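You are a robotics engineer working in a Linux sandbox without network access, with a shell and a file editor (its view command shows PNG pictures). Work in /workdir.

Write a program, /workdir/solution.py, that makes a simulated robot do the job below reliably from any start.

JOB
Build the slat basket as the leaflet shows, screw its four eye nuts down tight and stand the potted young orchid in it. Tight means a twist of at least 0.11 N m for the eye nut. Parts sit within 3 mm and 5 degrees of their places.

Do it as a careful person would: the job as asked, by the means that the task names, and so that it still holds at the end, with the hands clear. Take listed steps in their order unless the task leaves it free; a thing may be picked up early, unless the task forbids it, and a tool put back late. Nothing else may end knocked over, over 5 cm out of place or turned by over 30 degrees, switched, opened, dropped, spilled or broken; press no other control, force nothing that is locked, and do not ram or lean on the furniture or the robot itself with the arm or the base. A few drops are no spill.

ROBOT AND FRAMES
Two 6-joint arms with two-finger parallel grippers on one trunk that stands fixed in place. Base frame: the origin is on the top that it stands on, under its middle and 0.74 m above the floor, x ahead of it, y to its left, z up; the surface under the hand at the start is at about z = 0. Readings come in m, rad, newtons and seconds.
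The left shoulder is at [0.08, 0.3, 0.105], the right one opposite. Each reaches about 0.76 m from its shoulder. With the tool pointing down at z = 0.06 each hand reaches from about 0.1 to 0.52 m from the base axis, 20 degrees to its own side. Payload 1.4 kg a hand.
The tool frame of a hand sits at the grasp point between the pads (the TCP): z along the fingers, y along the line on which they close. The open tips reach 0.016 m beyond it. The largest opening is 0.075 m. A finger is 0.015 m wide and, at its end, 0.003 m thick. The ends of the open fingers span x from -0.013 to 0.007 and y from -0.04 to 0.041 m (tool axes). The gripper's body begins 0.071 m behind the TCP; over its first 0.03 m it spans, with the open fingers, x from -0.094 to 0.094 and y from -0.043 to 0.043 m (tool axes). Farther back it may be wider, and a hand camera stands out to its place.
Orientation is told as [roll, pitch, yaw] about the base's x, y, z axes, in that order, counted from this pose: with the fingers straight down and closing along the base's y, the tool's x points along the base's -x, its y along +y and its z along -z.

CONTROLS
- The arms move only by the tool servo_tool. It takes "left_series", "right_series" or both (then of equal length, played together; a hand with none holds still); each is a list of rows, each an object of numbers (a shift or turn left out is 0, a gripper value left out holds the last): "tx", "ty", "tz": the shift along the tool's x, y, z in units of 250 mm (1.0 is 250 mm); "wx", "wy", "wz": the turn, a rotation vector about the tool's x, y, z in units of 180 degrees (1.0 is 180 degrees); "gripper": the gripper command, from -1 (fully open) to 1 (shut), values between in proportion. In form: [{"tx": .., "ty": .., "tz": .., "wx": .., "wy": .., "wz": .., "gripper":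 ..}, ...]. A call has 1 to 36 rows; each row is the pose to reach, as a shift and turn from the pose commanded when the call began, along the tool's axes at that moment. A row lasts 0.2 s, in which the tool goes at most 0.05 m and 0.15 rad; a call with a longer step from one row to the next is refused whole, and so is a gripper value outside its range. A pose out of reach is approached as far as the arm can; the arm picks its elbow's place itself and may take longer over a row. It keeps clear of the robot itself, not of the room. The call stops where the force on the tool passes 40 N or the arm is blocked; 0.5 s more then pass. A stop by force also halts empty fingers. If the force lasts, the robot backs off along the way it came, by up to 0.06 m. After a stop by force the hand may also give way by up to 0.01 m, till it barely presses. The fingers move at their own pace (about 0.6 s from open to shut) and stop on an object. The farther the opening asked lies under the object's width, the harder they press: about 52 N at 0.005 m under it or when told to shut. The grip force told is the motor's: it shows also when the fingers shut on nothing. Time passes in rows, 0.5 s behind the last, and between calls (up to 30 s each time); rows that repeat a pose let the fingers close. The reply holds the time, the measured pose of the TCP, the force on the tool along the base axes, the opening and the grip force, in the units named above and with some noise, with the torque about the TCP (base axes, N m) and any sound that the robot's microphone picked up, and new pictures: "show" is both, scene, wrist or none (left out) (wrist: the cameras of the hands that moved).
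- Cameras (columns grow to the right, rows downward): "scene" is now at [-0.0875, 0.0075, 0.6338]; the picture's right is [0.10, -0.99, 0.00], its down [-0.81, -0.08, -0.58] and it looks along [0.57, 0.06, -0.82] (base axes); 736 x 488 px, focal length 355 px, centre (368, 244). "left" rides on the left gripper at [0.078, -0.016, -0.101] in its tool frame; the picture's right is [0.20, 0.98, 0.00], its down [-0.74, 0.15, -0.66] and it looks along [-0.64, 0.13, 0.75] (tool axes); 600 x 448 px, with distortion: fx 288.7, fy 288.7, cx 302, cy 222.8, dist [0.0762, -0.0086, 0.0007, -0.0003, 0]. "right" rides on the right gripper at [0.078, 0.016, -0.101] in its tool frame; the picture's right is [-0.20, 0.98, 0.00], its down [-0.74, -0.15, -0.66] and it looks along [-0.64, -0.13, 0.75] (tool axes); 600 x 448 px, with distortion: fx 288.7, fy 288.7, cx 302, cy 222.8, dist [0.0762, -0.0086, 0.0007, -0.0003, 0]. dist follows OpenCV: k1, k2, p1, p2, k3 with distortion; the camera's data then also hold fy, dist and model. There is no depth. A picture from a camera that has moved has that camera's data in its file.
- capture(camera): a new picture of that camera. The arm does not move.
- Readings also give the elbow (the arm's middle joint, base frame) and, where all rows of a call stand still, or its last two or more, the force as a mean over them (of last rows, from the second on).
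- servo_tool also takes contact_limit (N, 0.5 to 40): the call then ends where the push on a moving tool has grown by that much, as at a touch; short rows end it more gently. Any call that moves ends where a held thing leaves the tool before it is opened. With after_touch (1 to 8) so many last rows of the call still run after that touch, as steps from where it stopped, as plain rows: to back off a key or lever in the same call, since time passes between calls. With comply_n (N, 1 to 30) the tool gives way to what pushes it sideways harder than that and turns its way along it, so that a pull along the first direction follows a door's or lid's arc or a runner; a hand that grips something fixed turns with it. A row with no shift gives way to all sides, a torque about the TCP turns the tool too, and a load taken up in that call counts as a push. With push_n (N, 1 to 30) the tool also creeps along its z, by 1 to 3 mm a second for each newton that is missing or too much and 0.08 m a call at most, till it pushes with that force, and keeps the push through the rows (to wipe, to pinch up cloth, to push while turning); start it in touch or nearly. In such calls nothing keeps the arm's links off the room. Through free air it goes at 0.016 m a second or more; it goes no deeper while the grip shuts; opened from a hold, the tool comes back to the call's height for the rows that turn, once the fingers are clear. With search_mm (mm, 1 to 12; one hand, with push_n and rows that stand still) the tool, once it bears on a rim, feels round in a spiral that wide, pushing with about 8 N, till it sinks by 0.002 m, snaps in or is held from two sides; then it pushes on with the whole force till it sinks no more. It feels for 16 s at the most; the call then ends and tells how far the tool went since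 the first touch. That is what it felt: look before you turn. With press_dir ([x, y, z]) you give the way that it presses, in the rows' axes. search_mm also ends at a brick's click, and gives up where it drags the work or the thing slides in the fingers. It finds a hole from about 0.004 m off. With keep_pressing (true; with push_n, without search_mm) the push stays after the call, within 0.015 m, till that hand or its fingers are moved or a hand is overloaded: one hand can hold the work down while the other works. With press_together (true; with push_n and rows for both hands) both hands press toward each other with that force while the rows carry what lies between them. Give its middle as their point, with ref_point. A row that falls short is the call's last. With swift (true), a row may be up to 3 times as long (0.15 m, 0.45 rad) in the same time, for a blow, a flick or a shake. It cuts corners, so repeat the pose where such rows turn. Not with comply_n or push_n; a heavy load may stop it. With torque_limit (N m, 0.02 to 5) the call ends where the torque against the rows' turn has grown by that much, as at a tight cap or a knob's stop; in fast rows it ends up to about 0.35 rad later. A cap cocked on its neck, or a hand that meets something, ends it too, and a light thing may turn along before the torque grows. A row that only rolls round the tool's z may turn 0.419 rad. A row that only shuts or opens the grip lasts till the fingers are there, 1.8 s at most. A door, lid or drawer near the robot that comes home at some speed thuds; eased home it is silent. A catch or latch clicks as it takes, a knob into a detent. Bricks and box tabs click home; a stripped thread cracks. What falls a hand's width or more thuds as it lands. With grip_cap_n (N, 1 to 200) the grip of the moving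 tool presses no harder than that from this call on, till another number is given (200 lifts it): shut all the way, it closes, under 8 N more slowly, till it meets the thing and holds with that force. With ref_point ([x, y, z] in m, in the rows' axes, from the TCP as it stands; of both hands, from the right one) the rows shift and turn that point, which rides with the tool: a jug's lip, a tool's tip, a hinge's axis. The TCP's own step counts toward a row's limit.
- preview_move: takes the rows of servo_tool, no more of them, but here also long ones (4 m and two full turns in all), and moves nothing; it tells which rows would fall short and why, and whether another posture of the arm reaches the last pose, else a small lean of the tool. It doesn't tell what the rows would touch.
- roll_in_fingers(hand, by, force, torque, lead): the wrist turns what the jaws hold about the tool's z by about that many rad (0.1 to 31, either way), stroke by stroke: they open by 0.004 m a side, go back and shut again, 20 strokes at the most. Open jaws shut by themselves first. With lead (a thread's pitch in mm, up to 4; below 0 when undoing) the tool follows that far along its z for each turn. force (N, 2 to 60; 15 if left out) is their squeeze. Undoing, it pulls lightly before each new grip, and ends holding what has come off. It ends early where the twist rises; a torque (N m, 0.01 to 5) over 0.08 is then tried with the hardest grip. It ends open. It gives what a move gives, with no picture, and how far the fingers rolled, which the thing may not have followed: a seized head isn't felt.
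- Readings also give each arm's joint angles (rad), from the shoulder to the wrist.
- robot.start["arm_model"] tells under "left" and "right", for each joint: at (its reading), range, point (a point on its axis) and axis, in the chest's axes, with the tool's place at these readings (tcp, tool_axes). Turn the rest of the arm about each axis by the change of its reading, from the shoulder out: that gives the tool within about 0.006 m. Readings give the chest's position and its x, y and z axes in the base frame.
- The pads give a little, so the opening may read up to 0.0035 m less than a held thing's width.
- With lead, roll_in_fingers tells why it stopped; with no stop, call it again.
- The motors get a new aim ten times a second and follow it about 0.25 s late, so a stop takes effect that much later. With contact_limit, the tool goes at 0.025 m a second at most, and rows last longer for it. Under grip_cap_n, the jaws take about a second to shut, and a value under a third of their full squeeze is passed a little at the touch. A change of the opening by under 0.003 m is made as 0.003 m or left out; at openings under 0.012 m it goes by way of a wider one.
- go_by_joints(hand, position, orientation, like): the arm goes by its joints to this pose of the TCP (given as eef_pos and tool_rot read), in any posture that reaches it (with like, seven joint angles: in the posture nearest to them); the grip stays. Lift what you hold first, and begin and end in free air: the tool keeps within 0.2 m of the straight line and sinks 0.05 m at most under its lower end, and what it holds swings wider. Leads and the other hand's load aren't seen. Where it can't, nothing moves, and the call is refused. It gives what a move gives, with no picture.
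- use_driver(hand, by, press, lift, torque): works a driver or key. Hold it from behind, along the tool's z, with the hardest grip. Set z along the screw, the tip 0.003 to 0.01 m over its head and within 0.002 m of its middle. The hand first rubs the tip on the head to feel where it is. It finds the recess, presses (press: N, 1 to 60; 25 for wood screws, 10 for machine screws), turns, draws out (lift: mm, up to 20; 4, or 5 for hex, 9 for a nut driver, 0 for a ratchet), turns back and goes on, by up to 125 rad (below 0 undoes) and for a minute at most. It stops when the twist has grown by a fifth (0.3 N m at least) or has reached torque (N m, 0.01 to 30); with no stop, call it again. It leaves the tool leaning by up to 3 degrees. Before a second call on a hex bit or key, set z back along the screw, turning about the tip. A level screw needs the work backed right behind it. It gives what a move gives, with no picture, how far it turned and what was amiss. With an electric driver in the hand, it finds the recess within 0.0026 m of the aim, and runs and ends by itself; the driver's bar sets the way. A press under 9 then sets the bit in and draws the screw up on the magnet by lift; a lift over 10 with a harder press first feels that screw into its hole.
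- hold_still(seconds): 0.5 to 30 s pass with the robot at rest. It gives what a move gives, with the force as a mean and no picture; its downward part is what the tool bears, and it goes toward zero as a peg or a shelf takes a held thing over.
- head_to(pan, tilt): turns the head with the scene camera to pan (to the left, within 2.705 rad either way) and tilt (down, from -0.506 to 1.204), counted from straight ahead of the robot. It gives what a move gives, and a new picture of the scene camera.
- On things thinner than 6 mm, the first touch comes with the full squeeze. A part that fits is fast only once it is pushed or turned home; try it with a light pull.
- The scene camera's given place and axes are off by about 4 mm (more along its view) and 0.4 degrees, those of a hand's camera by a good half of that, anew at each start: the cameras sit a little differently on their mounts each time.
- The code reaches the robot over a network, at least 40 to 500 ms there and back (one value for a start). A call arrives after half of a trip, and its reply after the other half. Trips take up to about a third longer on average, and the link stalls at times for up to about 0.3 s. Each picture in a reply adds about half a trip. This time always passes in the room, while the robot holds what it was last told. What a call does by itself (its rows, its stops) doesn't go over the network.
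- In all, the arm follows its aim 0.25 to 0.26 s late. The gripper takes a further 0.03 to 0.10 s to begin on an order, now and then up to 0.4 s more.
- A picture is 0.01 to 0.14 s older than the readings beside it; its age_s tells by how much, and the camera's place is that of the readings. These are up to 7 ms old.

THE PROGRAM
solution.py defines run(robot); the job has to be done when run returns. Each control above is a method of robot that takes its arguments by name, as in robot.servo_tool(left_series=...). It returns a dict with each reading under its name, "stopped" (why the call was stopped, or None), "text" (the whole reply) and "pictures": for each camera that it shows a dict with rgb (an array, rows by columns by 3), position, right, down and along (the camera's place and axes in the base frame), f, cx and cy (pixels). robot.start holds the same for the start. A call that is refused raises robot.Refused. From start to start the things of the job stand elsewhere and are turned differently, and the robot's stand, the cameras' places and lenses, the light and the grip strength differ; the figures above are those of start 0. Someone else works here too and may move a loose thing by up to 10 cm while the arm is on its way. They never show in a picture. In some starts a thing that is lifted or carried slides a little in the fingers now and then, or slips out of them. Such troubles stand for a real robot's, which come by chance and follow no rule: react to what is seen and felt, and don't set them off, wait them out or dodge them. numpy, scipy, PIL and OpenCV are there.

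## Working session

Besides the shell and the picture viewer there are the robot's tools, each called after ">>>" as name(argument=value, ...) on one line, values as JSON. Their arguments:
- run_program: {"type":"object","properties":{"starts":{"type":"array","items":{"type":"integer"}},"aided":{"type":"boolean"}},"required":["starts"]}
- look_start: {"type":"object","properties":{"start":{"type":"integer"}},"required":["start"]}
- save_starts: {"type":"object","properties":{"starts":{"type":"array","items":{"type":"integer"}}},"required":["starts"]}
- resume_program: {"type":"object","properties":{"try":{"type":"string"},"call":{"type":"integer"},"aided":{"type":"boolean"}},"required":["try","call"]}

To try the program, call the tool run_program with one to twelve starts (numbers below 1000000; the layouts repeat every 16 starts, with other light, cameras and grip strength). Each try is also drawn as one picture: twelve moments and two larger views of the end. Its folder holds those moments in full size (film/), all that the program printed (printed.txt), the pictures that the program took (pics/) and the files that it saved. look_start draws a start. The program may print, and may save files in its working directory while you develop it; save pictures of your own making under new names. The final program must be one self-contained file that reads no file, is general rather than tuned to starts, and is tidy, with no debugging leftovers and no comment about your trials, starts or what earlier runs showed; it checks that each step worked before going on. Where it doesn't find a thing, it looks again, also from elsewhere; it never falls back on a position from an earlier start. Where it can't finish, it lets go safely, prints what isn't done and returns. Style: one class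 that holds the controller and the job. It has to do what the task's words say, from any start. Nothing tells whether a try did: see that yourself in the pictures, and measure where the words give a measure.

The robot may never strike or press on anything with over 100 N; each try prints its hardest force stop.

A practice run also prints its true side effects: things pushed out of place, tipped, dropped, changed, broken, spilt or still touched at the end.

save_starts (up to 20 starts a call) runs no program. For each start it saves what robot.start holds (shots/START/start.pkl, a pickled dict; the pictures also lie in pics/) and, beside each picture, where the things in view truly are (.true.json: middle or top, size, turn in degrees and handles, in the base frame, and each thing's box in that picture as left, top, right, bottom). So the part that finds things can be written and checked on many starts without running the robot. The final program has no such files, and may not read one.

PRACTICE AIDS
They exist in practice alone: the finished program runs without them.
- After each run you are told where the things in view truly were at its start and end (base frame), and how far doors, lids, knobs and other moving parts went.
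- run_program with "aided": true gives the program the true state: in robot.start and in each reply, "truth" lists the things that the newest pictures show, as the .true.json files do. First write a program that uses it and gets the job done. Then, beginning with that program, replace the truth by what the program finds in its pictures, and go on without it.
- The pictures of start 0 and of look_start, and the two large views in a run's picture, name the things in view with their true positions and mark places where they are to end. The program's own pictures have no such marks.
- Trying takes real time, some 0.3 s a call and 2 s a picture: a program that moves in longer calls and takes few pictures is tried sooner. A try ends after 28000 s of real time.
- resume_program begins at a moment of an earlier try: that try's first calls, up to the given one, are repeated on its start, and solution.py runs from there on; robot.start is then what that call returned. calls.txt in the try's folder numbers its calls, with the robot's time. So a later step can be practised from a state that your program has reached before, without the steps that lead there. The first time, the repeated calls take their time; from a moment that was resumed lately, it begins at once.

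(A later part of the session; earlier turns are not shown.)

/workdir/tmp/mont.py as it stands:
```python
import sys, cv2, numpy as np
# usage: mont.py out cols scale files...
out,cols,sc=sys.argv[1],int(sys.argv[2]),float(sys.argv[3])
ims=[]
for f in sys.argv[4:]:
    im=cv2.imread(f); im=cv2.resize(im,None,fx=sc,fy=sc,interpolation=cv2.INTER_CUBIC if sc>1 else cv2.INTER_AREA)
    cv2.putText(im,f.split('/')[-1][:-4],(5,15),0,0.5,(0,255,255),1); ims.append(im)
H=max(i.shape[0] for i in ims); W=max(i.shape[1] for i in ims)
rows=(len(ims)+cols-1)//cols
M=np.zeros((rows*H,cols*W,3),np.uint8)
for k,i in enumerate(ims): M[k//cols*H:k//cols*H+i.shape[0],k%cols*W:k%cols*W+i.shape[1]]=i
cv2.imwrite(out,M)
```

```bash
cd /workdir; cat dev/tr.py; cat tmp/lg; W=170 tmp/lg 042_start70 325 600 | head -150
```

```text
"""Tracing harness for development tries."""
from exp import watchdog, quiet, readlog
from dbg import *
import core, sys, time, traceback, functools
ALLF=[f for fs in FORMS.values() for f in fs[:2]]+[FLOOR]+[f for fs in FORMS.values() for f in fs[2:]]
class Pk(pickle.Pickler):
    def persistent_id(s,o):
        for k,f in enumerate(ALLF):
            if o is f: return ('f',k)
            if o is f.shape: return ('s',k)
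class Up(pickle.Unpickler):
    def persistent_load(s,p): return ALLF[p[1]] if p[0]=='f' else ALLF[p[1]].shape
def ps(P):
    return '(%.1f,%.1f,%.1f y%.0f t%.0f)'%(*(P[:3,3]*1000),np.degrees(yaw_of(P)),np.degrees(np.arccos(np.clip(abs(P[2,2]),0,1))))
def br(a):
    if isinstance(a,np.ndarray) and a.shape==(4,4): return ps(a)
    if isinstance(a,SimpleNamespace):
        if hasattr(a,'form'): return a.form.kind+('~' if a.form.becomes else '')+(ps(a.pose) if a.pose is not None else '')
        if hasattr(a,'edges') and hasattr(a,'pose'): return show(a)+ps(a.pose)
        if hasattr(a,'rgb'): return 'view'
        return getattr(a,'kind','ns')
    if isinstance(a,(tuple,list)): return '['+' '.join(map(br,a))[:400]+']'
    if isinstance(a,(float,np.floating)): return '%.4f'%a
    if isinstance(a,np.ndarray): return str(a.round(4).ravel()[:6])
    if callable(a): return 'fn'
    return str(a)
class T(BasketBuilder):
    n=0; idle=0; depth=0; truth=None; notes=()
    def p(s,*a): print('%4d %6.1f'%(s.n,s.reply['time_s']),' '*s.depth+' '.join(map(str,a)))
    def call(s,control,**kw):
        r=super().call(control,**kw); s.n+=1
        if r.get('truth'): s.truth=r['truth']
        slim={k:v for k,v in r.items() if k not in('pictures','text','arm_model')}
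        with open('log.pkl','ab') as f: pickle.dump((s.n,control,{k:v for k,v in kw.items() if 'series' not in k},slim),f)
        h=next((h for h in HANDS if h+'_series' in kw),None)
        if h:
            std=('time_s','left_','right_','chest','head pan')
            ex=[l[:160] for l in r['text'].split('\n') if l and not l.startswith(std) and 'joints allow' not in l and 'picture' not in l and 'stops so far' not in l]
            rows=kw[h+'_series']
            s.p('.',h[0].upper(),len(rows),{k:v for k,v in kw.items() if 'series' not in k and k!='show'} or '',ps(s.tool(h)),'F',r[h+'_force'],'Tz',r[h+'_wrist_torque'][2],'w',r[h+'_grip_width'],ex or '')
        return r
    def shot(s,view,items,text):
        cv2.imwrite('v%04d_%s.jpg'%(s.n,text.split()[0]),draw(view,items,scale=1.5,text='%d %s'%(s.n,text)),[1,85])
    def true_near(s,kind,pose):
        if not s.truth: return ''
        key={'nut':'eye nut'}.get(kind,kind); c=place(pose,[0,0,0.0183 if kind=='nut' else 0])
        T_=[t for t in s.truth if key in t['name']]
        if not T_: return ''
        t=min(T_,key=lambda t:norm(c[:2]-t['centre'][:2]))
        return 'TRUE d(%.1f,%.1f) z%.1f yaw%.0f tilt%.0f'%(*(1000*(c[:2]-t['centre'][:2])),1000*t['centre'][2],t['yaw'],t['tilt'])
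    def sight(s,view,thing,*a,**k):
        fit=super().sight(view,thing,*a,**k); P=fit.pose if fit else thing.pose
        s.p('sight',thing.form.kind,br(fit),'moved',(offset(thing.pose,P)[3:]*1000).round(1),s.true_near(thing.form.kind,P))
        load=s.arms[view.hand].load
        s.shot(view,[(thing.shape,P)]+([(load.shape,view.tool@load.held)] if load else []),thing.form.kind.split()[-1]+' '+show(fit)); return fit
    def sight_load(s,view):
        load=s.arms[view.hand].load; old=load.held; ok=super().sight_load(view); e=offset(old,load.held)
        s.p('sight_load',bool(ok),np.degrees(e[:3]).round(1),(e[3:]*1000).round(1))
        s.shot(view,[(load.shape,view.tool@load.held)],'load %s'%bool(ok)); return ok
    def find_parts(s,view,*a,**k):
        op=view.open.copy(); r=super().find_parts(view,*a,**k); view=SimpleNamespace(**{**view.__dict__,'open':op})
        s.p('parts',[br(p)+'%.2f'%getattr(p,'merit',0) for p in s.parts],'missing',[s.missing(k) for k in COUNTS])
        s.shot(view,[(t.shape,t.pose) for t in s.things()],'parts'); return r
    def look(s,hand):
        v=super().look(hand); pic=s.reply['pictures'][hand]
        with open('lk%04d.pkl'%s.n,'wb') as f: Pk(f).dump(({k:({a:b for a,b in x.items() if a not in('pictures','truth')} if k=='reply' else x) for k,x in s.__dict__.items() if k not in('robot','fixtures')},hand,{**pic,'rgb':cv2.imencode('.png',np.asarray(pic['rgb']),[16,1])[1]}))
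        return v
    def turned_over(s,view,thing):
        if 'slat' in thing.form.kind: s.p('holes',holes_show(view,thing.pose))
        return super().turned_over(view,thing)
    def dump(s):
        with open('st%04d.pkl'%s.n,'wb') as f: Pk(f).dump({k:({a:b for a,b in v.items() if a!='pictures'} if k=='reply' else v) for k,v in s.__dict__.items() if k!='robot'})
def traced(name):
    f=getattr(BasketBuilder,name)
    @functools.wraps(f)
    def g(s,*a,**k):
        if name in STEP: s.dump()
        s.p('>',name,*map(br,a)); s.depth+=1; t0=time.process_time()
        try: r=f(s,*a,**k)
        except Exception as e:
            if not getattr(e,'told',0):
                e.told=1; s.p('!!',type(e).__name__,str(e)[:300]); s.notes+=('%d %s: %s'%(s.n,name,str(e)[:90]),)
                if not isinstance(e,Setback): traceback.print_exc(file=sys.stdout)
            raise
        finally: s.depth-=1
        if r is not None: s.p('<',name,br(r),'cpu %.1f'%(time.process_time()-t0))
        return r
    setattr(T,name,g)
STEP=('resume_nut','set_up_floor','add','survey','put_down')
for name in STEP+('calibrate','search','take','grasp','lay','choose_site','choose_grip','choose_way','choose_spot','compare','onto_rods','thread_slat','screw','stand_orchid','lower','park','gauge','inspect','find_basket'):
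    if hasattr(BasketBuilder,name): traced(name)
def go(robot,limit=4000,resume=None,cls=None,hack=None):
    watchdog(limit); real=sys.stdout; quiet(); t0=time.time(); cls=cls or T
    if resume:
        s=cls.__new__(cls); s.__dict__.update(Up(open('/workdir/runs/'+resume,'rb')).load()); s.robot=robot; s.reply={**s.reply,**robot.start,'pictures':{}}; s.notes=()
        s.basket.__dict__.setdefault('loose',False); s.__dict__.setdefault('dismissed',[]); feet(s)
    else: s=cls(robot)
    if hack: hack(s)
    try: s.build()
    except BaseException: traceback.print_exc(file=sys.stdout); s.notes+=(traceback.format_exc()[-300:],)
    sys.stdout=real; print('calls',s.n,'sim %.0f real %.0f'%(s.reply['time_s'],time.time()-t0),'left',s.unused); print('\n'.join(s.notes[:12]))
def feet(s):
    for a in s.arms.values(): a.foot=a.base-a.shift
    return s
def state(f):
    s=BasketBuilder.__new__(BasketBuilder); s.__dict__.update(Up(open(f,'rb')).load()); return feet(s)
def view_at(run,n,later=False):
    """State at the step that holds call n (arm errors from the next dump), and that call's view."""
    import glob
    d=glob.glob('/workdir/runs/%s*'%run)[0]; L=readlog(d+'/log.pkl'); S=sorted(glob.glob(d+'/st*.pkl')); at=[int(f[-8:-4]) for f in S]
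    k=max(i for i,a in enumerate(at) if a<n); s=state(S[k]); nx=state(S[min(k+1,len(S)-1)])
    for h in HANDS:
        s.arms[h]=nx.arms[h]; s.arms[h].__dict__.setdefault('shift',np.zeros(3)); s.arms[h].__dict__.setdefault('shunned',[]); s.arms[h].load=None
    P=[f for f in sorted(glob.glob(d+'/pics/*.png'),key=lambda f:int(os.path.basename(f).split('_')[0])) if not os.path.basename(f).startswith('000')]
    C=[e for e in L if e[1] in('head_to','capture') or e[2].get('show')=='wrist']
    i=[e[0] for e in C].index(n); cam=P[i].split('_')[-1][:-4]; pic=load(P[i]); s.reply={**C[i][3],'pictures':{cam:pic}}
    if cam=='scene':
        v=make_view(pic,picture_pose(pic)); s.hide_robot(v)
    else: v=s.look(cam)
    return s,v

def look_at(run,n):
    """State just before the look at call n, and that view."""
    import glob
    d,hand,pic=Up(open(glob.glob('/workdir/runs/%s*/lk%04d.pkl'%(run,n))[0],'rb')).load(); s=BasketBuilder.__new__(BasketBuilder); s.__dict__.update(d)
    s.reply['pictures']={hand:{**pic,'rgb':cv2.imdecode(pic['rgb'],1)}}; return feet(s),s.look(hand)
#!/bin/bash
# lg run from to [all]
f=$(ls -d /workdir/runs/$1*)/out.txt
awk -v a=$2 -v b=$3 '$1+0>=a && $1+0<=b' $f | grep -v -e '> park' -e 'turned_over' | if [ -z "$4" ]; then grep -v '^ *[0-9]* *[0-9.]*  *\. '; else cat; fi | cut -c1-${W:-210}
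 334  766.7   > survey
 336  771.4    > find_basket view
 336  771.4    < find_basket True cpu 0.4
 336  771.4    parts ['orchid(293.4,-364.3,0.0 y-0 t0)1.76', 'nut~(236.7,-310.0,10.1 y-90 t77)1.92', 'nut~(121.1,61.9,10.1 y20 t77)1.93', 'nut~(36.7,55.9,8.3 y-60 t77)1.7
 336  771.4 > add nut
 336  771.4  > choose_grip [nut~(236.7,-310.0,10.1 y-90 t77) nut~(121.1,61.9,10.1 y20 t77) nut~(36.7,55.9,8.3 y-60 t77)]
 336  771.4  < choose_grip [left nut~(121.1,61.9,10.1 y20 t77) 31] cpu 0.0
 336  771.4  > take left nut~(121.1,61.9,10.1 y20 t77) 31
 337  777.9   sight nut n136 e0.84 c0.97 s3.2(119.1,63.1,12.1 y19 t77) moved [-2.1  1.2  2. ] TRUE d(-0.2,0.2) z6.0 yaw19 tilt103
 337  777.9   > grasp left nut~(119.1,63.1,12.1 y19 t77) 31
 339  781.5    > lower left (125.9,40.9,20.7 y79 t15) 0.0030 0.0500 3
 340  783.7    < lower 0.0004 cpu 0.0
 342  786.3   sight_load True [-0.8  1.6 -1.1] [-2.8  0.6 -1. ]
 342  786.3  < take True cpu 2.3
 342  786.3  > choose_way left nut
 342  786.3  > put_down left
 342  786.3   > choose_spot left
 342  786.3   < choose_spot [nut (58.9,-129.8,0.0 y113 t0) (42.5,-136.6,10.1 y113 t77)] cpu 0.2
 342  786.3   > lay left (42.5,-136.6,10.1 y113 t77)
 342  786.3    !! Setback there is no free way to a pose
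 342  786.3 > put_down left
 342  786.3  > choose_spot left
 342  786.3  < choose_spot [nut (210.0,-129.9,0.0 y140 t0) (198.5,-143.5,10.1 y140 t77)] cpu 0.2
 342  786.3  > lay left (198.5,-143.5,10.1 y140 t77)
 343  792.5   sight_load True [ 0.6 -1.2 -0. ] [ 0.4 -0.1 -0.3]
 344  793.9   > lower left (211.4,-128.0,18.5 y-162 t14) 0.0080 0.0500 3
 345  796.5   < lower 0.0001 cpu 0.0
 346  797.9 > survey
 348  803.1  > find_basket view
 348  803.1  < find_basket True cpu 0.2
 348  803.1  parts ['orchid(293.4,-364.3,0.0 y-0 t0)1.76', 'nut~(236.7,-310.0,10.1 y-90 t77)1.92', 'nut~(36.7,55.9,8.3 y-60 t77)1.71', 'nut~(198.5,-143.5,10.1 y140 t77)1.
 348  803.1 > add nut
 348  803.1  > choose_grip [nut~(236.7,-310.0,10.1 y-90 t77) nut~(36.7,55.9,8.3 y-60 t77) nut~(198.5,-143.5,10.1 y140 t77)]
 348  803.1  < choose_grip [left nut~(198.5,-143.5,10.1 y140 t77) 0] cpu 0.0
 348  803.1  > take left nut~(198.5,-143.5,10.1 y140 t77) 0
 349  809.2   sight nut n118 e0.68 c0.97 s6.0(196.0,-138.1,11.1 y127 t77) moved [-2.5  5.4  1. ] TRUE d(0.2,-0.4) z6.0 yaw126 tilt103
 350  811.8   sight nut n119 e0.73 c0.98 s0.2(195.7,-138.1,11.1 y127 t77) moved [-0.3 -0.  -0. ] TRUE d(0.0,-0.5) z6.0 yaw126 tilt103
 350  811.8   > grasp left nut~(195.7,-138.1,11.1 y127 t77) 0
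 351  813.5    > lower left (218.6,-121.1,18.7 y37 t47) 0.0030 0.0500 3
 352  816.0    < lower -0.0014 cpu 0.0
 354  818.6   sight_load True [-0.2  0.4  0.3] [ 0.7  1.4 -2. ]
 354  818.6  < take True cpu 1.9
 354  818.6  > choose_way left nut
 354  818.6  > put_down left
 354  818.6   > choose_spot left
 354  818.6   < choose_spot [nut (428.5,80.7,0.0 y137 t0) (428.5,80.7,2.5 y137 t17)] cpu 0.1
 354  818.6   > lay left (428.5,80.7,2.5 y137 t17)
 355  822.8    sight_load True [ 0.3  0.4 -1.5] [-0.5 -0.2  1.1]
 356  824.1    > lower left (425.8,79.1,30.0 y46 t38) 0.0080 0.0500 3
 358  827.6    < lower 0.0035 cpu 0.0
 359  829.0 > add nut
 359  829.0  > choose_grip [nut~(236.7,-310.0,10.1 y-90 t77) nut~(36.7,55.9,8.3 y-60 t77) nut(428.5,80.7,0.0 y137 t0)]
 359  829.0  < choose_grip [left nut(428.5,80.7,0.0 y137 t0) 1] cpu 0.1
 359  829.0  > take left nut(428.5,80.7,0.0 y137 t0) 1
 360  833.1   sight nut n98 e0.79 c0.97 s0.3(425.3,82.2,-0.1 y137 t0) moved [-3.2  1.5 -0.1] TRUE d(-2.7,0.2) z18.0 yaw139 tilt0
 360  833.1   > grasp left nut(425.3,82.2,-0.1 y137 t0) 1
 361  835.7    > lower left (425.3,82.3,29.5 y137 t0) 0 0.1200 8
 362  836.8    < lower 0.0024 cpu 0.0
 364  839.4   sight_load True [ 0.  -0.1  0. ] [-0.6  0.8  0.1]
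 364  839.4  < take True cpu 1.7
 364  839.4  > choose_way left nut
 364  839.4  < choose_way [3 (52.0,-52.0,105.0 y105 t0)] cpu 0.0
 364  839.4  > gauge left (34.0,-52.0,90.0 y105 t0)
 365  843.9   > compare left 0.0060
 365  843.9    sight_load True [-0.  0. -0.] [ 0.  -0.6  0.1]
 365  843.9    sight floor n284 e0.81 c0.95 s4.3(225.8,93.6,-1.4 y136 t1) moved [-3.6  1.1 -1.4] TRUE d(-2.2,0.6) z49.0 yaw-44 tilt0
 365  843.9   < compare [(225.8,93.6,-1.4 y136 t1) (30.9,-53.6,109.9 y105 t0)] cpu 0.8
 365  843.9   > lower left (239.2,154.3,112.9 y-120 t0) 0 0.0700 5
 367  847.9   < lower 0.0097 cpu 0.0
 368  848.7   > compare left
 368  848.7    sight_load True [-0.  0. -0.] [ 0.1 -0.1 -0.2]
 368  848.7    sight floor n284 e0.77 c0.96 s5.7(225.1,93.2,-1.8 y135 t1) moved [-0.7 -0.4 -1.8] TRUE d(-2.9,0.2) z49.0 yaw-44 tilt0
 368  848.7   < compare [(225.1,93.2,-1.8 y135 t1) (33.7,-52.9,91.8 y105 t0)] cpu 0.6
 369  850.2  > onto_rods left (52.0,-52.0,0.0 y105 t0) [0. 0. 0.] 0.0960 3
 370  851.9   > compare left 0.0060
 370  851.9    sight_load True [-0. -0. -0.] [ 0.3  0.2 -0.1]
 370  851.9    sight floor n243 e0.84 c0.96 s4.2(226.2,93.8,-1.9 y135 t0) moved [ 1.1  0.6 -1.9] TRUE d(-1.8,0.8) z49.0 yaw-44 tilt0
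 370  851.9   < compare [(226.2,93.8,-1.9 y135 t0) (52.8,-51.4,108.9 y105 t0)] cpu 0.8
 371  853.4   > lower left (226.2,167.0,120.1 y-120 t0) 0 0.0700 5
 373  855.8   < lower 0.0071 cpu 0.0
 374  856.6   > compare left
 374  856.6    sight_load True [-0.  0. -0.] [-0.2  0.1  0.2]
 374  856.6    sight floor n244 e0.70 c0.96 s11.5(225.5,94.9,-0.9 y135 t1) moved [-0.7  1.1 -0.9] TRUE d(-1.5,-0.1) z49.0 yaw-45 tilt0
 374  856.6   < compare [(225.5,94.9,-0.9 y135 t1) (51.7,-52.3,94.3 y105 t1)] cpu 0.5
 374  856.6  < onto_rods (225.5,94.9,-0.9 y135 t1) cpu 1.4
 374  856.6  > screw left 0.0000
 420  973.2   > survey
 422  977.7    > find_basket view
 422  977.7    < find_basket True cpu 0.3
 422  977.7    parts ['orchid(293.4,-364.3,0.0 y-0 t0)1.76', 'nut~(236.7,-310.0,10.1 y-90 t77)1.92', 'nut~(36.7,55.9,8.3 y-60 t77)1.71'] missing [0, 0, 0, 0]
 422  977.7 > add nut
 422  977.7  > choose_grip [nut~(236.7,-310.0,10.1 y-90 t77) nut~(36.7,55.9,8.3 y-60 t77)]
 422  977.7  < choose_grip [right nut~(236.7,-310.0,10.1 y-90 t77) 19] cpu 0.0
 422  977.7  > take right nut~(236.7,-310.0,10.1 y-90 t77) 19
 423  983.8   sight nut n114 e0.61 c0.97 s1.3(228.1,-306.1,9.8 y-87 t77) moved [-8.6  3.9 -0.3] TRUE d(-3.7,-2.0) z6.0 yaw-88 tilt103
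 424  987.3   sight nut n125 e0.77 c0.96 s1.3(228.4,-305.6,11.5 y-88 t78) moved [0.3 0.5 1.7] TRUE d(-3.5,-1.2) z6.0 yaw-88 tilt103
 424  987.3   > grasp right nut~(228.4,-305.6,11.5 y-88 t78) 19
 425  989.2    > lower right (207.7,-305.6,20.3 y-148 t16) 0.0030 0.0500 3
 426  991.6    < lower -0.0005 cpu 0.0
 428  994.2   sight_load True [ 0.7  0.4 -1.1] [-2.7 -0.3 -0.6]
 428  994.2  < take True cpu 3.9
 428  994.2  > choose_way right nut
 428  994.2  > put_down right
 428  994.2   > choose_spot right
 428  994.2   < choose_spot [nut (249.9,-160.1,0.0 y-130 t0) (263.4,-171.7,10.1 y-130 t77)] cpu 0.2
 428  994.2   > lay right (263.4,-171.7,10.1 y-130 t77)
 429  997.6    sight_load True [-0.4 -0.4  1.1] [-0.2 -0.4  0.2]
 430  999.0    > lower right (245.4,-156.4,18.7 y170 t15) 0.0080 0.0500 3
 431 1001.7    < lower 0.0002 cpu 0.0
 432 1003.1 > add nut
 432 1003.1  > choose_grip [nut~(36.7,55.9,8.3 y-60 t77) nut~(263.4,-171.7,10.1 y-130 t77)]
 432 1003.1  < choose_grip [right nut~(263.4,-171.7,10.1 y-130 t77) 1] cpu 0.0
 432 1003.1  > take right nut~(263.4,-171.7,10.1 y-130 t77) 1
 433 1008.6   sight nut n113 e0.91 c0.98 s11.3(268.0,-164.6,11.6 y-112 t77) moved [4.5 7.1 1.5] TRUE d(-2.6,-1.9) z6.0 yaw-112 tilt103
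 434 1012.3   sight nut n122 e0.92 c0.97 s0.4(268.1,-163.0,11.7 y-112 t77) moved [0.2 1.6 0.1] TRUE d(-2.4,-0.4) z6.0 yaw-112 tilt103
 434 1012.3   > grasp right nut~(268.1,-163.0,11.7 y-112 t77) 1
 435 1013.9    > lower right (244.6,-153.5,20.6 y-22 t33) 0.0030 0.0500 3
 436 1016.3    < lower -0.0004 cpu 0.0
 438 1018.8   sight_load True [-0.6  0.2  3.1] [-1.2  0.5 -0.5]
 438 1018.8  < take True cpu 2.5
 438 1018.8  > choose_way right nut
 438 1018.8  > put_down right
 438 1018.8   > choose_spot right
 438 1018.8   < choose_spot [nut (403.7,-153.8,0.0 y67 t0) (403.7,-153.8,2.5 y67 t17)] cpu 0.1
 438 1018.8   > lay right (403.7,-153.8,2.5 y67 t17)
 440 1025.8    !! Setback the nut is not in the fingers
 440 1025.8 > survey
 442 1029.9  > find_basket view
 442 1029.9  < find_basket True cpu 0.3
 442 1029.9  parts ['orchid(293.4,-364.3,0.0 y-0 t0)1.76', 'nut~(36.7,55.9,8.3 y-60 t77)1.71', 'nut~(359.3,-170.6,10.1 y20 t77)1.87'] missing [0, 0, 0, 0]
 442 1029.9 > add nut
 442 1029.9  > choose_grip [nut~(36.7,55.9,8.3 y-60 t77) nut~(359.3,-170.6,10.1 y20 t77)]
 442 1029.9  < choose_grip [right nut~(359.3,-170.6,10.1 y20 t77) 1] cpu 0.0
 442 1029.9  > take right nut~(359.3,-170.6,10.1 y20 t77) 1
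 443 1036.4   sight nut None moved [0. 0. 0.] TRUE d(11.4,-5.4) z12.0 yaw86 tilt77
 443 1036.4   parts ['orchid(293.4,-364.3,0.0 y-0 t0)1.76', 'nut~(36.7,55.9,8.3 y-60 t77)1.71', 'nut~(350.7,-165.3,8.3 y-90 t77)1.84'] missing [0, 0, 0, 0]
 443 1036.4  < take False cpu 1.3
 443 1036.4  > choose_grip [nut~(36.7,55.9,8.3 y-60 t77) nut~(350.7,-165.3,8.3 y-90 t77)]
 443 1036.4  < choose_grip [right nut~(350.7,-165.3,8.3 y-90 t77) 1] cpu 0.0
 443 1036.4  > take right nut~(350.7,-165.3,8.3 y-90 t77) 1
 444 1040.0   sight nut n102 e0.78 c0.92 s1.2(351.4,-164.7,7.6 y-93 t77) moved [ 0.7  0.6 -0.7] TRUE d(-3.9,-0.5) z12.0 yaw86 tilt77
 444 1040.0   > grasp right nut~(351.4,-164.7,7.6 y-93 t77) 1
 445 1042.3    > lower right (349.5,-191.2,21.6 y86 t27) 0 0.1200 8
 446 1043.5    < lower -0.0003 cpu 0.0
 448 1046.0   sight_load True [ 0.  -0.5 -0.1] [-2.4 -0.7 -1. ]
 448 1046.0  < take True cpu 1.5
 448 1046.0  > choose_way right nut
 448 1046.0  > put_down right
 448 1046.0   > choose_spot right
 448 1046.0   < choose_spot [nut (406.8,-295.0,0.0 y-46 t0) (406.8,-295.0,0.0 y-46 t0)] cpu 0.1
```

```bash
cd /workdir; grep -n "36.7,55.9\|39\.[0-9],4[01]\." runs/042_start70/out.txt | head -3 | cut -c1-250; grep -n '!!' runs/042_start70/out.txt | cut -c1-150 | head -30; W=200 tmp/lg 042_start70 0 60 | grep -v 'sight floor' | head -70
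```

```text
747: 224  494.4  parts ['orchid(293.4,-364.3,0.0 y-0 t0)1.76', 'nut~(236.7,-310.0,10.1 y-90 t77)1.92', 'nut~(390.1,32.9,10.1 y-90 t77)1.87', 'nut~(121.1,61.9,10.1 y20 t77)1.93', 'nut~(36.7,55.9,8.3 y-60 t77)1.71'] missing [0, 0, 0, 0]
749: 224  494.4  > choose_grip [nut~(236.7,-310.0,10.1 y-90 t77) nut~(390.1,32.9,10.1 y-90 t77) nut~(121.1,61.9,10.1 y20 t77) nut~(36.7,55.9,8.3 y-60 t77)]
781: 235  522.6  > choose_grip [nut~(236.7,-310.0,10.1 y-90 t77) nut~(121.1,61.9,10.1 y20 t77) nut~(36.7,55.9,8.3 y-60 t77) nut~(251.5,-83.2,10.1 y124 t77)]
51:  16   53.7   !! Setback the dark slat is not in the fingers
165:  54  150.0    !! Setback the nut is not in the fingers
739: 222  490.1   !! Setback the nut is not in the fingers
824: 250  561.5   !! Setback the nut is not in the fingers
857: 260  587.0   !! Setback the nut is not in the fingers
1028: 342  786.3    !! Setback there is no free way to a pose
1245: 440 1025.8    !! Setback the nut is not in the fingers
1420: 525 1220.9   !! Setback there is no way to grip the nut
1459: 534 1266.6  !! Setback a part is not to be found
1504: 546 1318.8  !! Setback a part is not to be found
1515: 548 1324.9   !! Setback there is no way to grip the nut
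1563: 559 1368.6   !! Setback there is no way to grip the nut
1585: 563 1386.5   !! Setback the nut is not where it was seen
1637: 576 1437.5   !! Setback the nut is not where it was seen
1653: 579 1447.6   !! Setback there is no way to grip the nut
1708: 594 1504.7   !! Setback there is no way to grip the nut
1779: 613 1589.9   !! Setback there is no way to grip the nut
1801: 617 1606.3   !! Setback the nut is not where it was seen
1841: 627 1650.0   !! Setback the nut is not where it was seen
1927: 650 1766.5  !! Setback a part is not to be found
1949: 654 1783.1   !! Setback the nut is not where it was seen
   0    0.0 > survey
   3    8.0  > find_basket view
   3    8.0  < find_basket True cpu 1.0
   3    8.0  parts ['orchid(293.4,-364.3,0.0 y-0 t0)1.76', 'dark slat(256.3,-195.1,7.5 y79 t0)1.92', 'dark slat(250.1,106.1,7.5 y75 t0)1.88', 'dark slat(195.8,-87.5,7.5 y82 t0)1.88', 'dark slat(464.6,
   3    8.0  > search view
   3    8.0   > calibrate left
   9   34.8   parts ['orchid(293.4,-364.3,0.0 y-0 t0)1.76', 'dark slat(256.3,-195.1,7.5 y79 t0)1.92', 'dark slat(250.1,106.1,7.5 y75 t0)1.88', 'dark slat(195.8,-87.5,7.5 y82 t0)1.88', 'dark slat(464.6
   9   34.8   > calibrate left
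  10   40.7   parts ['orchid(293.4,-364.3,0.0 y-0 t0)1.76', 'dark slat(256.3,-195.1,7.5 y79 t0)1.92', 'dark slat(250.1,106.1,7.5 y75 t0)1.88', 'dark slat(195.8,-87.5,7.5 y82 t0)1.88', 'dark slat(464.6
  10   40.7 > set_up_floor
  10   40.7  > choose_site
  10   40.7  < choose_site (230.0,90.0,0.0 y135 t0) cpu 2.9
  10   40.7  > choose_grip [dark slat(250.1,106.1,7.5 y75 t0)]
  10   40.7  < choose_grip [left dark slat(250.1,106.1,7.5 y75 t0) 15] cpu 0.0
  10   40.7  > take left dark slat(250.1,106.1,7.5 y75 t0) 15
  11   47.2   sight dark slat n63 e0.94 c0.97 s0.1(250.0,103.7,7.7 y74 t0) moved [-0.  -2.4  0.2] TRUE d(2.0,-2.3) z8.0 yaw-105 tilt0
  11   47.2   holes 0.795727
  11   47.2   > grasp left dark slat(250.0,103.7,7.7 y74 t0) 15
  12   48.7    > lower left (250.0,103.8,19.2 y74 t0) 0 0.1200 8
  13   49.8    < lower -0.0003 cpu 0.0
  16   53.7   !! Setback the dark slat is not in the fingers
Setback: the dark slat is not in the fingers.
  16   53.7 > survey
  18   58.7  > find_basket view
  18   58.7  < find_basket True cpu 0.1
  18   58.7  parts ['orchid(293.4,-364.3,0.0 y-0 t0)1.76', 'dark slat(256.3,-195.1,7.5 y79 t0)1.92', 'dark slat(195.8,-87.5,7.5 y82 t0)1.88', 'dark slat(464.6,68.4,7.5 y110 t0)1.85', 'pale slat(372.8,
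  18   58.7 > set_up_floor
  18   58.7  > choose_grip [dark slat(247.9,106.1,7.5 y79 t0)]
  18   58.7  < choose_grip [right dark slat(247.9,106.1,7.5 y79 t0) 10] cpu 0.0
  18   58.7  > calibrate right
  23   81.1  > choose_grip [dark slat(247.9,106.1,7.5 y79 t0)]
  23   81.1  < choose_grip [right dark slat(247.9,106.1,7.5 y79 t0) 10] cpu 0.0
  23   81.1  > take right dark slat(247.9,106.1,7.5 y79 t0) 10
  24   85.2   sight dark slat n65 e0.92 c1.00 s2.4(250.3,105.3,9.3 y78 t0) moved [ 2.4 -0.8  1.8] TRUE d(5.3,-0.7) z8.0 yaw-102 tilt0
  24   85.2   holes 0.8440827
  24   85.2   > grasp right dark slat(250.3,105.3,9.3 y78 t0) 10
  25   86.6    > lower right (249.1,99.7,22.5 y-102 t20) 0 0.1200 8
  26   87.8    < lower -0.0005 cpu 0.0
  28   90.5   sight_load True [-0.  -0.7 -0.8] [-1.8 -0.7  0.1]
  28   90.5  < take True cpu 0.5
  28   90.5  > put_down right
  28   90.5   > choose_spot right
  28   90.5   < choose_spot [dark slat (474.7,-414.3,0.0 y-48 t0) (474.7,-414.3,7.5 y-48 t0)] cpu 0.3
  28   90.5   > lay right (474.7,-414.3,7.5 y-48 t0)
  29   96.7    sight_load True [-0.   0.1  0.1] [ 0.1  0.  -0.1]
  30   97.9    > lower right (469.8,-407.8,18.9 y131 t20) 0.0080 0.0500 3
  32  101.5    < lower 0.0016 cpu 0.0
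  33  102.9 > set_up_floor
  33  102.9  > choose_grip [floor(369.3,-152.2,0.0 y90 t0)]
  33  102.9  < choose_grip [right floor(369.3,-152.2,0.0 y90 t0) 6] cpu 0.0
  33  102.9  > take right floor(369.3,-152.2,0.0 y90 t0) 6
  35  110.4   > grasp right floor(367.3,-151.5,0.3 y90 t0) 6
  37  112.6    > lower right (367.2,-157.3,37.5 y-90 t20) 0 0.1200 8
  38  113.7    < lower 0.0004 cpu 0.0
  40  116.3   sight_load True [-0.2 -0.3  0.2] [-1.  -0.5 -0.4]
  40  116.3  < take True cpu 1.2
  40  116.3  > choose_way right floor
  40  116.3  < choose_way [None (-0.0,0.0,0.0 y0 t0)] cpu 0.0
  40  116.3  > lay right (230.0,90.0,0.0 y135 t0)
  41  119.1   sight_load True [ 0. -0. -0.] [ 0.  -0.   0.1]
  42  120.8   > lower right (234.0,85.1,37.0 y-45 t20) 0.0080 0.0500 3
  44  123.9   < lower 0.0047 cpu 0.0
  45  125.3  > calibrate right
  48  138.2 > set_up_floor
  48  138.2 > add dark slat
  48  138.2  > choose_grip [nut~(121.1,61.9,10.1 y20 t77)]
  48  138.2  < choose_grip [right nut~(121.1,61.9,10.1 y20 t77) 6] cpu 0.0
  48  138.2  > take right nut~(121.1,61.9,10.1 y20 t77) 6
  49  141.7   sight nut n119 e0.73 c0.99 s1.0(118.7,61.5,12.7 y20 t78) moved [-2.4 -0.4  2.6] TRUE d(-0.3,-1.4) z6.0 yaw19 tilt103
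  49  141.7   > grasp right nut~(118.7,61.5,12.7 y20 t78) 6
```

```bash
cd /workdir; W=230 tmp/lg 042_start70 48 58 | grep -v 'sight floor' | head -50;  W=260 tmp/lg 042_start70 212 224 all| grep -v 'sight floor' | tail -50
```

```text
  48  138.2 > set_up_floor
  48  138.2 > add dark slat
  48  138.2  > choose_grip [nut~(121.1,61.9,10.1 y20 t77)]
  48  138.2  < choose_grip [right nut~(121.1,61.9,10.1 y20 t77) 6] cpu 0.0
  48  138.2  > take right nut~(121.1,61.9,10.1 y20 t77) 6
  49  141.7   sight nut n119 e0.73 c0.99 s1.0(118.7,61.5,12.7 y20 t78) moved [-2.4 -0.4  2.6] TRUE d(-0.3,-1.4) z6.0 yaw19 tilt103
  49  141.7   > grasp right nut~(118.7,61.5,12.7 y20 t78) 6
  50  144.3    > lower right (127.1,38.0,21.8 y-70 t29) 0.0030 0.0500 3
  52  147.1    < lower 0.0059 cpu 0.0
  54  150.0    !! Setback the nut is not in the fingers
  54  150.0 > survey
  56  155.5  > find_basket view
  56  155.5  < find_basket True cpu 0.2
  56  155.5  parts ['orchid(293.4,-364.3,0.0 y-0 t0)1.76', 'dark slat(256.3,-195.1,7.5 y79 t0)1.92', 'dark slat(195.8,-87.5,7.5 y82 t0)1.88', 'dark slat(464.6,68.4,7.5 y110 t0)1.85', 'pale slat(372.8,-502.7,7.5 y167 t0)1.98', 'pal
  56  155.5 > add dark slat
  56  155.5  > choose_grip [dark slat(256.3,-195.1,7.5 y79 t0) dark slat(195.8,-87.5,7.5 y82 t0) dark slat(464.6,68.4,7.5 y110 t0) dark slat(474.7,-414.3,7.5 y-48 t0)]
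  56  155.5  < choose_grip [right dark slat(474.7,-414.3,7.5 y-48 t0) 10] cpu 0.1
  56  155.5  > take right dark slat(474.7,-414.3,7.5 y-48 t0) 10
  57  161.8   sight dark slat n60 e1.00 c1.00 s0.4(470.8,-411.3,7.8 y-49 t0) moved [-3.9  3.   0.3] TRUE d(-3.2,-4.3) z8.0 yaw132 tilt0
  57  161.8   holes 0.78462553
  57  161.8   > grasp right dark slat(470.8,-411.3,7.8 y-49 t0) 10
  58  163.3    > lower right (467.1,-407.0,21.0 y131 t20) 0 0.1200 8
 212  469.4     . L 12 {'contact_limit': 3} (130.3,-96.1,41.3 y-175 t37) F [-1.3, 0.9, 0.1] Tz -0.04 w 0.0231 ["stopped in row 6 (left hand): the force on the tool changed by as much as was asked; the commanded pose now lies on the row's line, as far along as 
 213  470.5     . L 9 {'contact_limit': 3} (130.8,-96.3,41.1 y-175 t37) F [0.1, -0.1, -0.5] Tz -0.01 w 0.0231 ["stopped in row 3 (left hand): the force on the tool changed by as much as was asked; the commanded pose now lies on the row's line, as far along as 
 213  470.5    < lower 0.0109 cpu 0.0
 214  471.9    . L 3  (131.1,-96.8,40.6 y-175 t37) F [0.4, 1.5, -0.8] Tz 0.04 w 0.0448 
 214  471.9 > add nut
 214  471.9  > choose_grip [nut~(236.7,-310.0,10.1 y-90 t77) nut~(390.1,32.9,10.1 y-90 t77) nut~(121.1,61.9,10.1 y20 t77) nut(128.5,-93.9,0.0 y-86 t0)]
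 214  471.9  < choose_grip [left nut(128.5,-93.9,0.0 y-86 t0) 0] cpu 0.1
 214  471.9  > take left nut(128.5,-93.9,0.0 y-86 t0) 0
 215  476.1   . L 17  (128.5,-93.7,62.5 y94 t1) F [0.0, -0.8, 0.3] Tz -0.02 w 0.0297 
 215  476.1   sight nut n95 e0.74 c0.98 s3.7(130.4,-94.8,0.7 y-96 t0) moved [ 1.8 -0.9  0.7] TRUE d(-0.7,-2.8) z18.0 yaw-97 tilt0
 216  479.4   . L 5  (131.6,-95.5,66.2 y84 t0) F [-0.6, 0.4, 0.1] Tz 0.0 w 0.0297 
 216  479.4   sight nut n97 e0.75 c0.96 s4.3(130.1,-93.7,2.5 y-98 t0) moved [-0.3  1.2  1.8] TRUE d(-0.9,-1.7) z18.0 yaw-97 tilt0
 216  479.4   > grasp left nut(130.1,-93.7,2.5 y-98 t0) 0
 217  481.4    . L 3  (129.8,-93.2,46.1 y82 t0) F [-0.1, -0.3, -0.3] Tz 0.0 w 0.0297 
 217  481.4    > lower left (130.1,-93.7,32.1 y82 t0) 0 0.1200 8
 218  482.5     . L 3 {'contact_limit': 8} (130.4,-93.9,33.4 y81 t0) F [-0.3, -0.6, 1.0] Tz 0.04 w 0.0297 
 218  482.5    < lower 0.0013 cpu 0.0
 219  483.9    . L 3 {'grip_cap_n': 200} (130.4,-93.5,32.9 y81 t0) F [-0.1, 1.5, -0.6] Tz -0.01 w 0.0049 
 220  485.1   . L 3  (130.4,-93.8,66.9 y81 t0) F [0.6, 0.2, -0.1] Tz 0.03 w 0.0049 
 220  485.1   sight_load True [-0.  -0.  -0.1] [-0.6  0.7  0.3]
 220  485.1  < take True cpu 2.8
 220  485.1  > choose_way left nut
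 220  485.1  < choose_way [2 (52.0,52.0,105.0 y-90 t0)] cpu 0.0
 220  485.1  > gauge left (34.0,52.0,90.0 y-90 t0)
 221  488.3   . L 27  (148.0,-13.8,204.8 y139 t11) F [0.3, 1.0, -0.6] Tz 0.01 w 0.0 ['heard: thud', 'stopped in row 13 (left hand): the held thing left the tool; the commanded pose is now the measured one']
 222  490.1   . L 3  (147.8,-13.9,204.8 y139 t11) F [-0.7, -0.9, -0.3] Tz -0.02 w 0.0301 
 222  490.1   !! Setback the nut is not in the fingers
 222  490.1 > survey
 223  493.4   . L 13  (316.3,292.8,492.3 y-177 t85) F [0.4, 0.1, 1.0] Tz -0.01 w 0.0301 
 224  494.4  > find_basket view
 224  494.4  < find_basket True cpu 0.4
 224  494.4  parts ['orchid(293.4,-364.3,0.0 y-0 t0)1.76', 'nut~(236.7,-310.0,10.1 y-90 t77)1.92', 'nut~(390.1,32.9,10.1 y-90 t77)1.87', 'nut~(121.1,61.9,10.1 y20 t77)1.93', 'nut~(36.7,55.9,8.3 y-60 t77)1.71'] missing [0, 0, 0, 0]
 224  494.4 > add nut
 224  494.4  > choose_grip [nut~(236.7,-310.0,10.1 y-90 t77) nut~(390.1,32.9,10.1 y-90 t77) nut~(121.1,61.9,10.1 y20 t77) nut~(36.7,55.9,8.3 y-60 t77)]
 224  494.4  < choose_grip [left nut~(390.1,32.9,10.1 y-90 t77) 4] cpu 0.1
 224  494.4  > take left nut~(390.1,32.9,10.1 y-90 t77) 4
```

```bash
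cd /workdir; ls runs/042_start70/ | grep -e '^v05[0-6]' | tr '\n' ' '; ls runs/042_start70/*.png runs/042_start70/film | head -20
```

```text
v0525_parts.jpg v0526_parts.jpg v0527_parts.jpg v0528_parts.jpg v0529_parts.jpg v0530_parts.jpg v0531_parts.jpg v0533_parts.jpg v0534_parts.jpg v0536_parts.jpg v0537_parts.jpg v0538_parts.jpg v0539_parts.jpg v0541_parts.jpg v0542_parts.jpg v0543_parts.jpg v0544_parts.jpg v0546_parts.jpg v0548_parts.jpg v0549_parts.jpg v0550_parts.jpg v0551_parts.jpg v0552_parts.jpg v0553_parts.jpg v0554_parts.jpg v0555_parts.jpg v0557_parts.jpg v0558_parts.jpg v0559_parts.jpg v0561_parts.jpg v0562_parts.jpg v0563_nut.jpg v0563_parts.jpg v0565_parts.jpg v0566_parts.jpg v0567_parts.jpg v0568_parts.jpg runs/042_start70/film.png

runs/042_start70/film:
00_0s.png
01_72s.png
02_154s.png
03_286s.png
04_549s.png
05_736s.png
06_978s.png
07_1224s.png
08_1442s.png
09_1596s.png
10_1656s.png
11_1787s.png
```

```bash
cd /workdir; python3 tmp/mont.py tmp/a.png 2 0.8 runs/042_start70/v0525_parts.jpg runs/042_start70/v0563_nut.jpg runs/042_start70/film/07_1224s.png runs/042_start70/film/11_1787s.png
```

```text
(no output)
```

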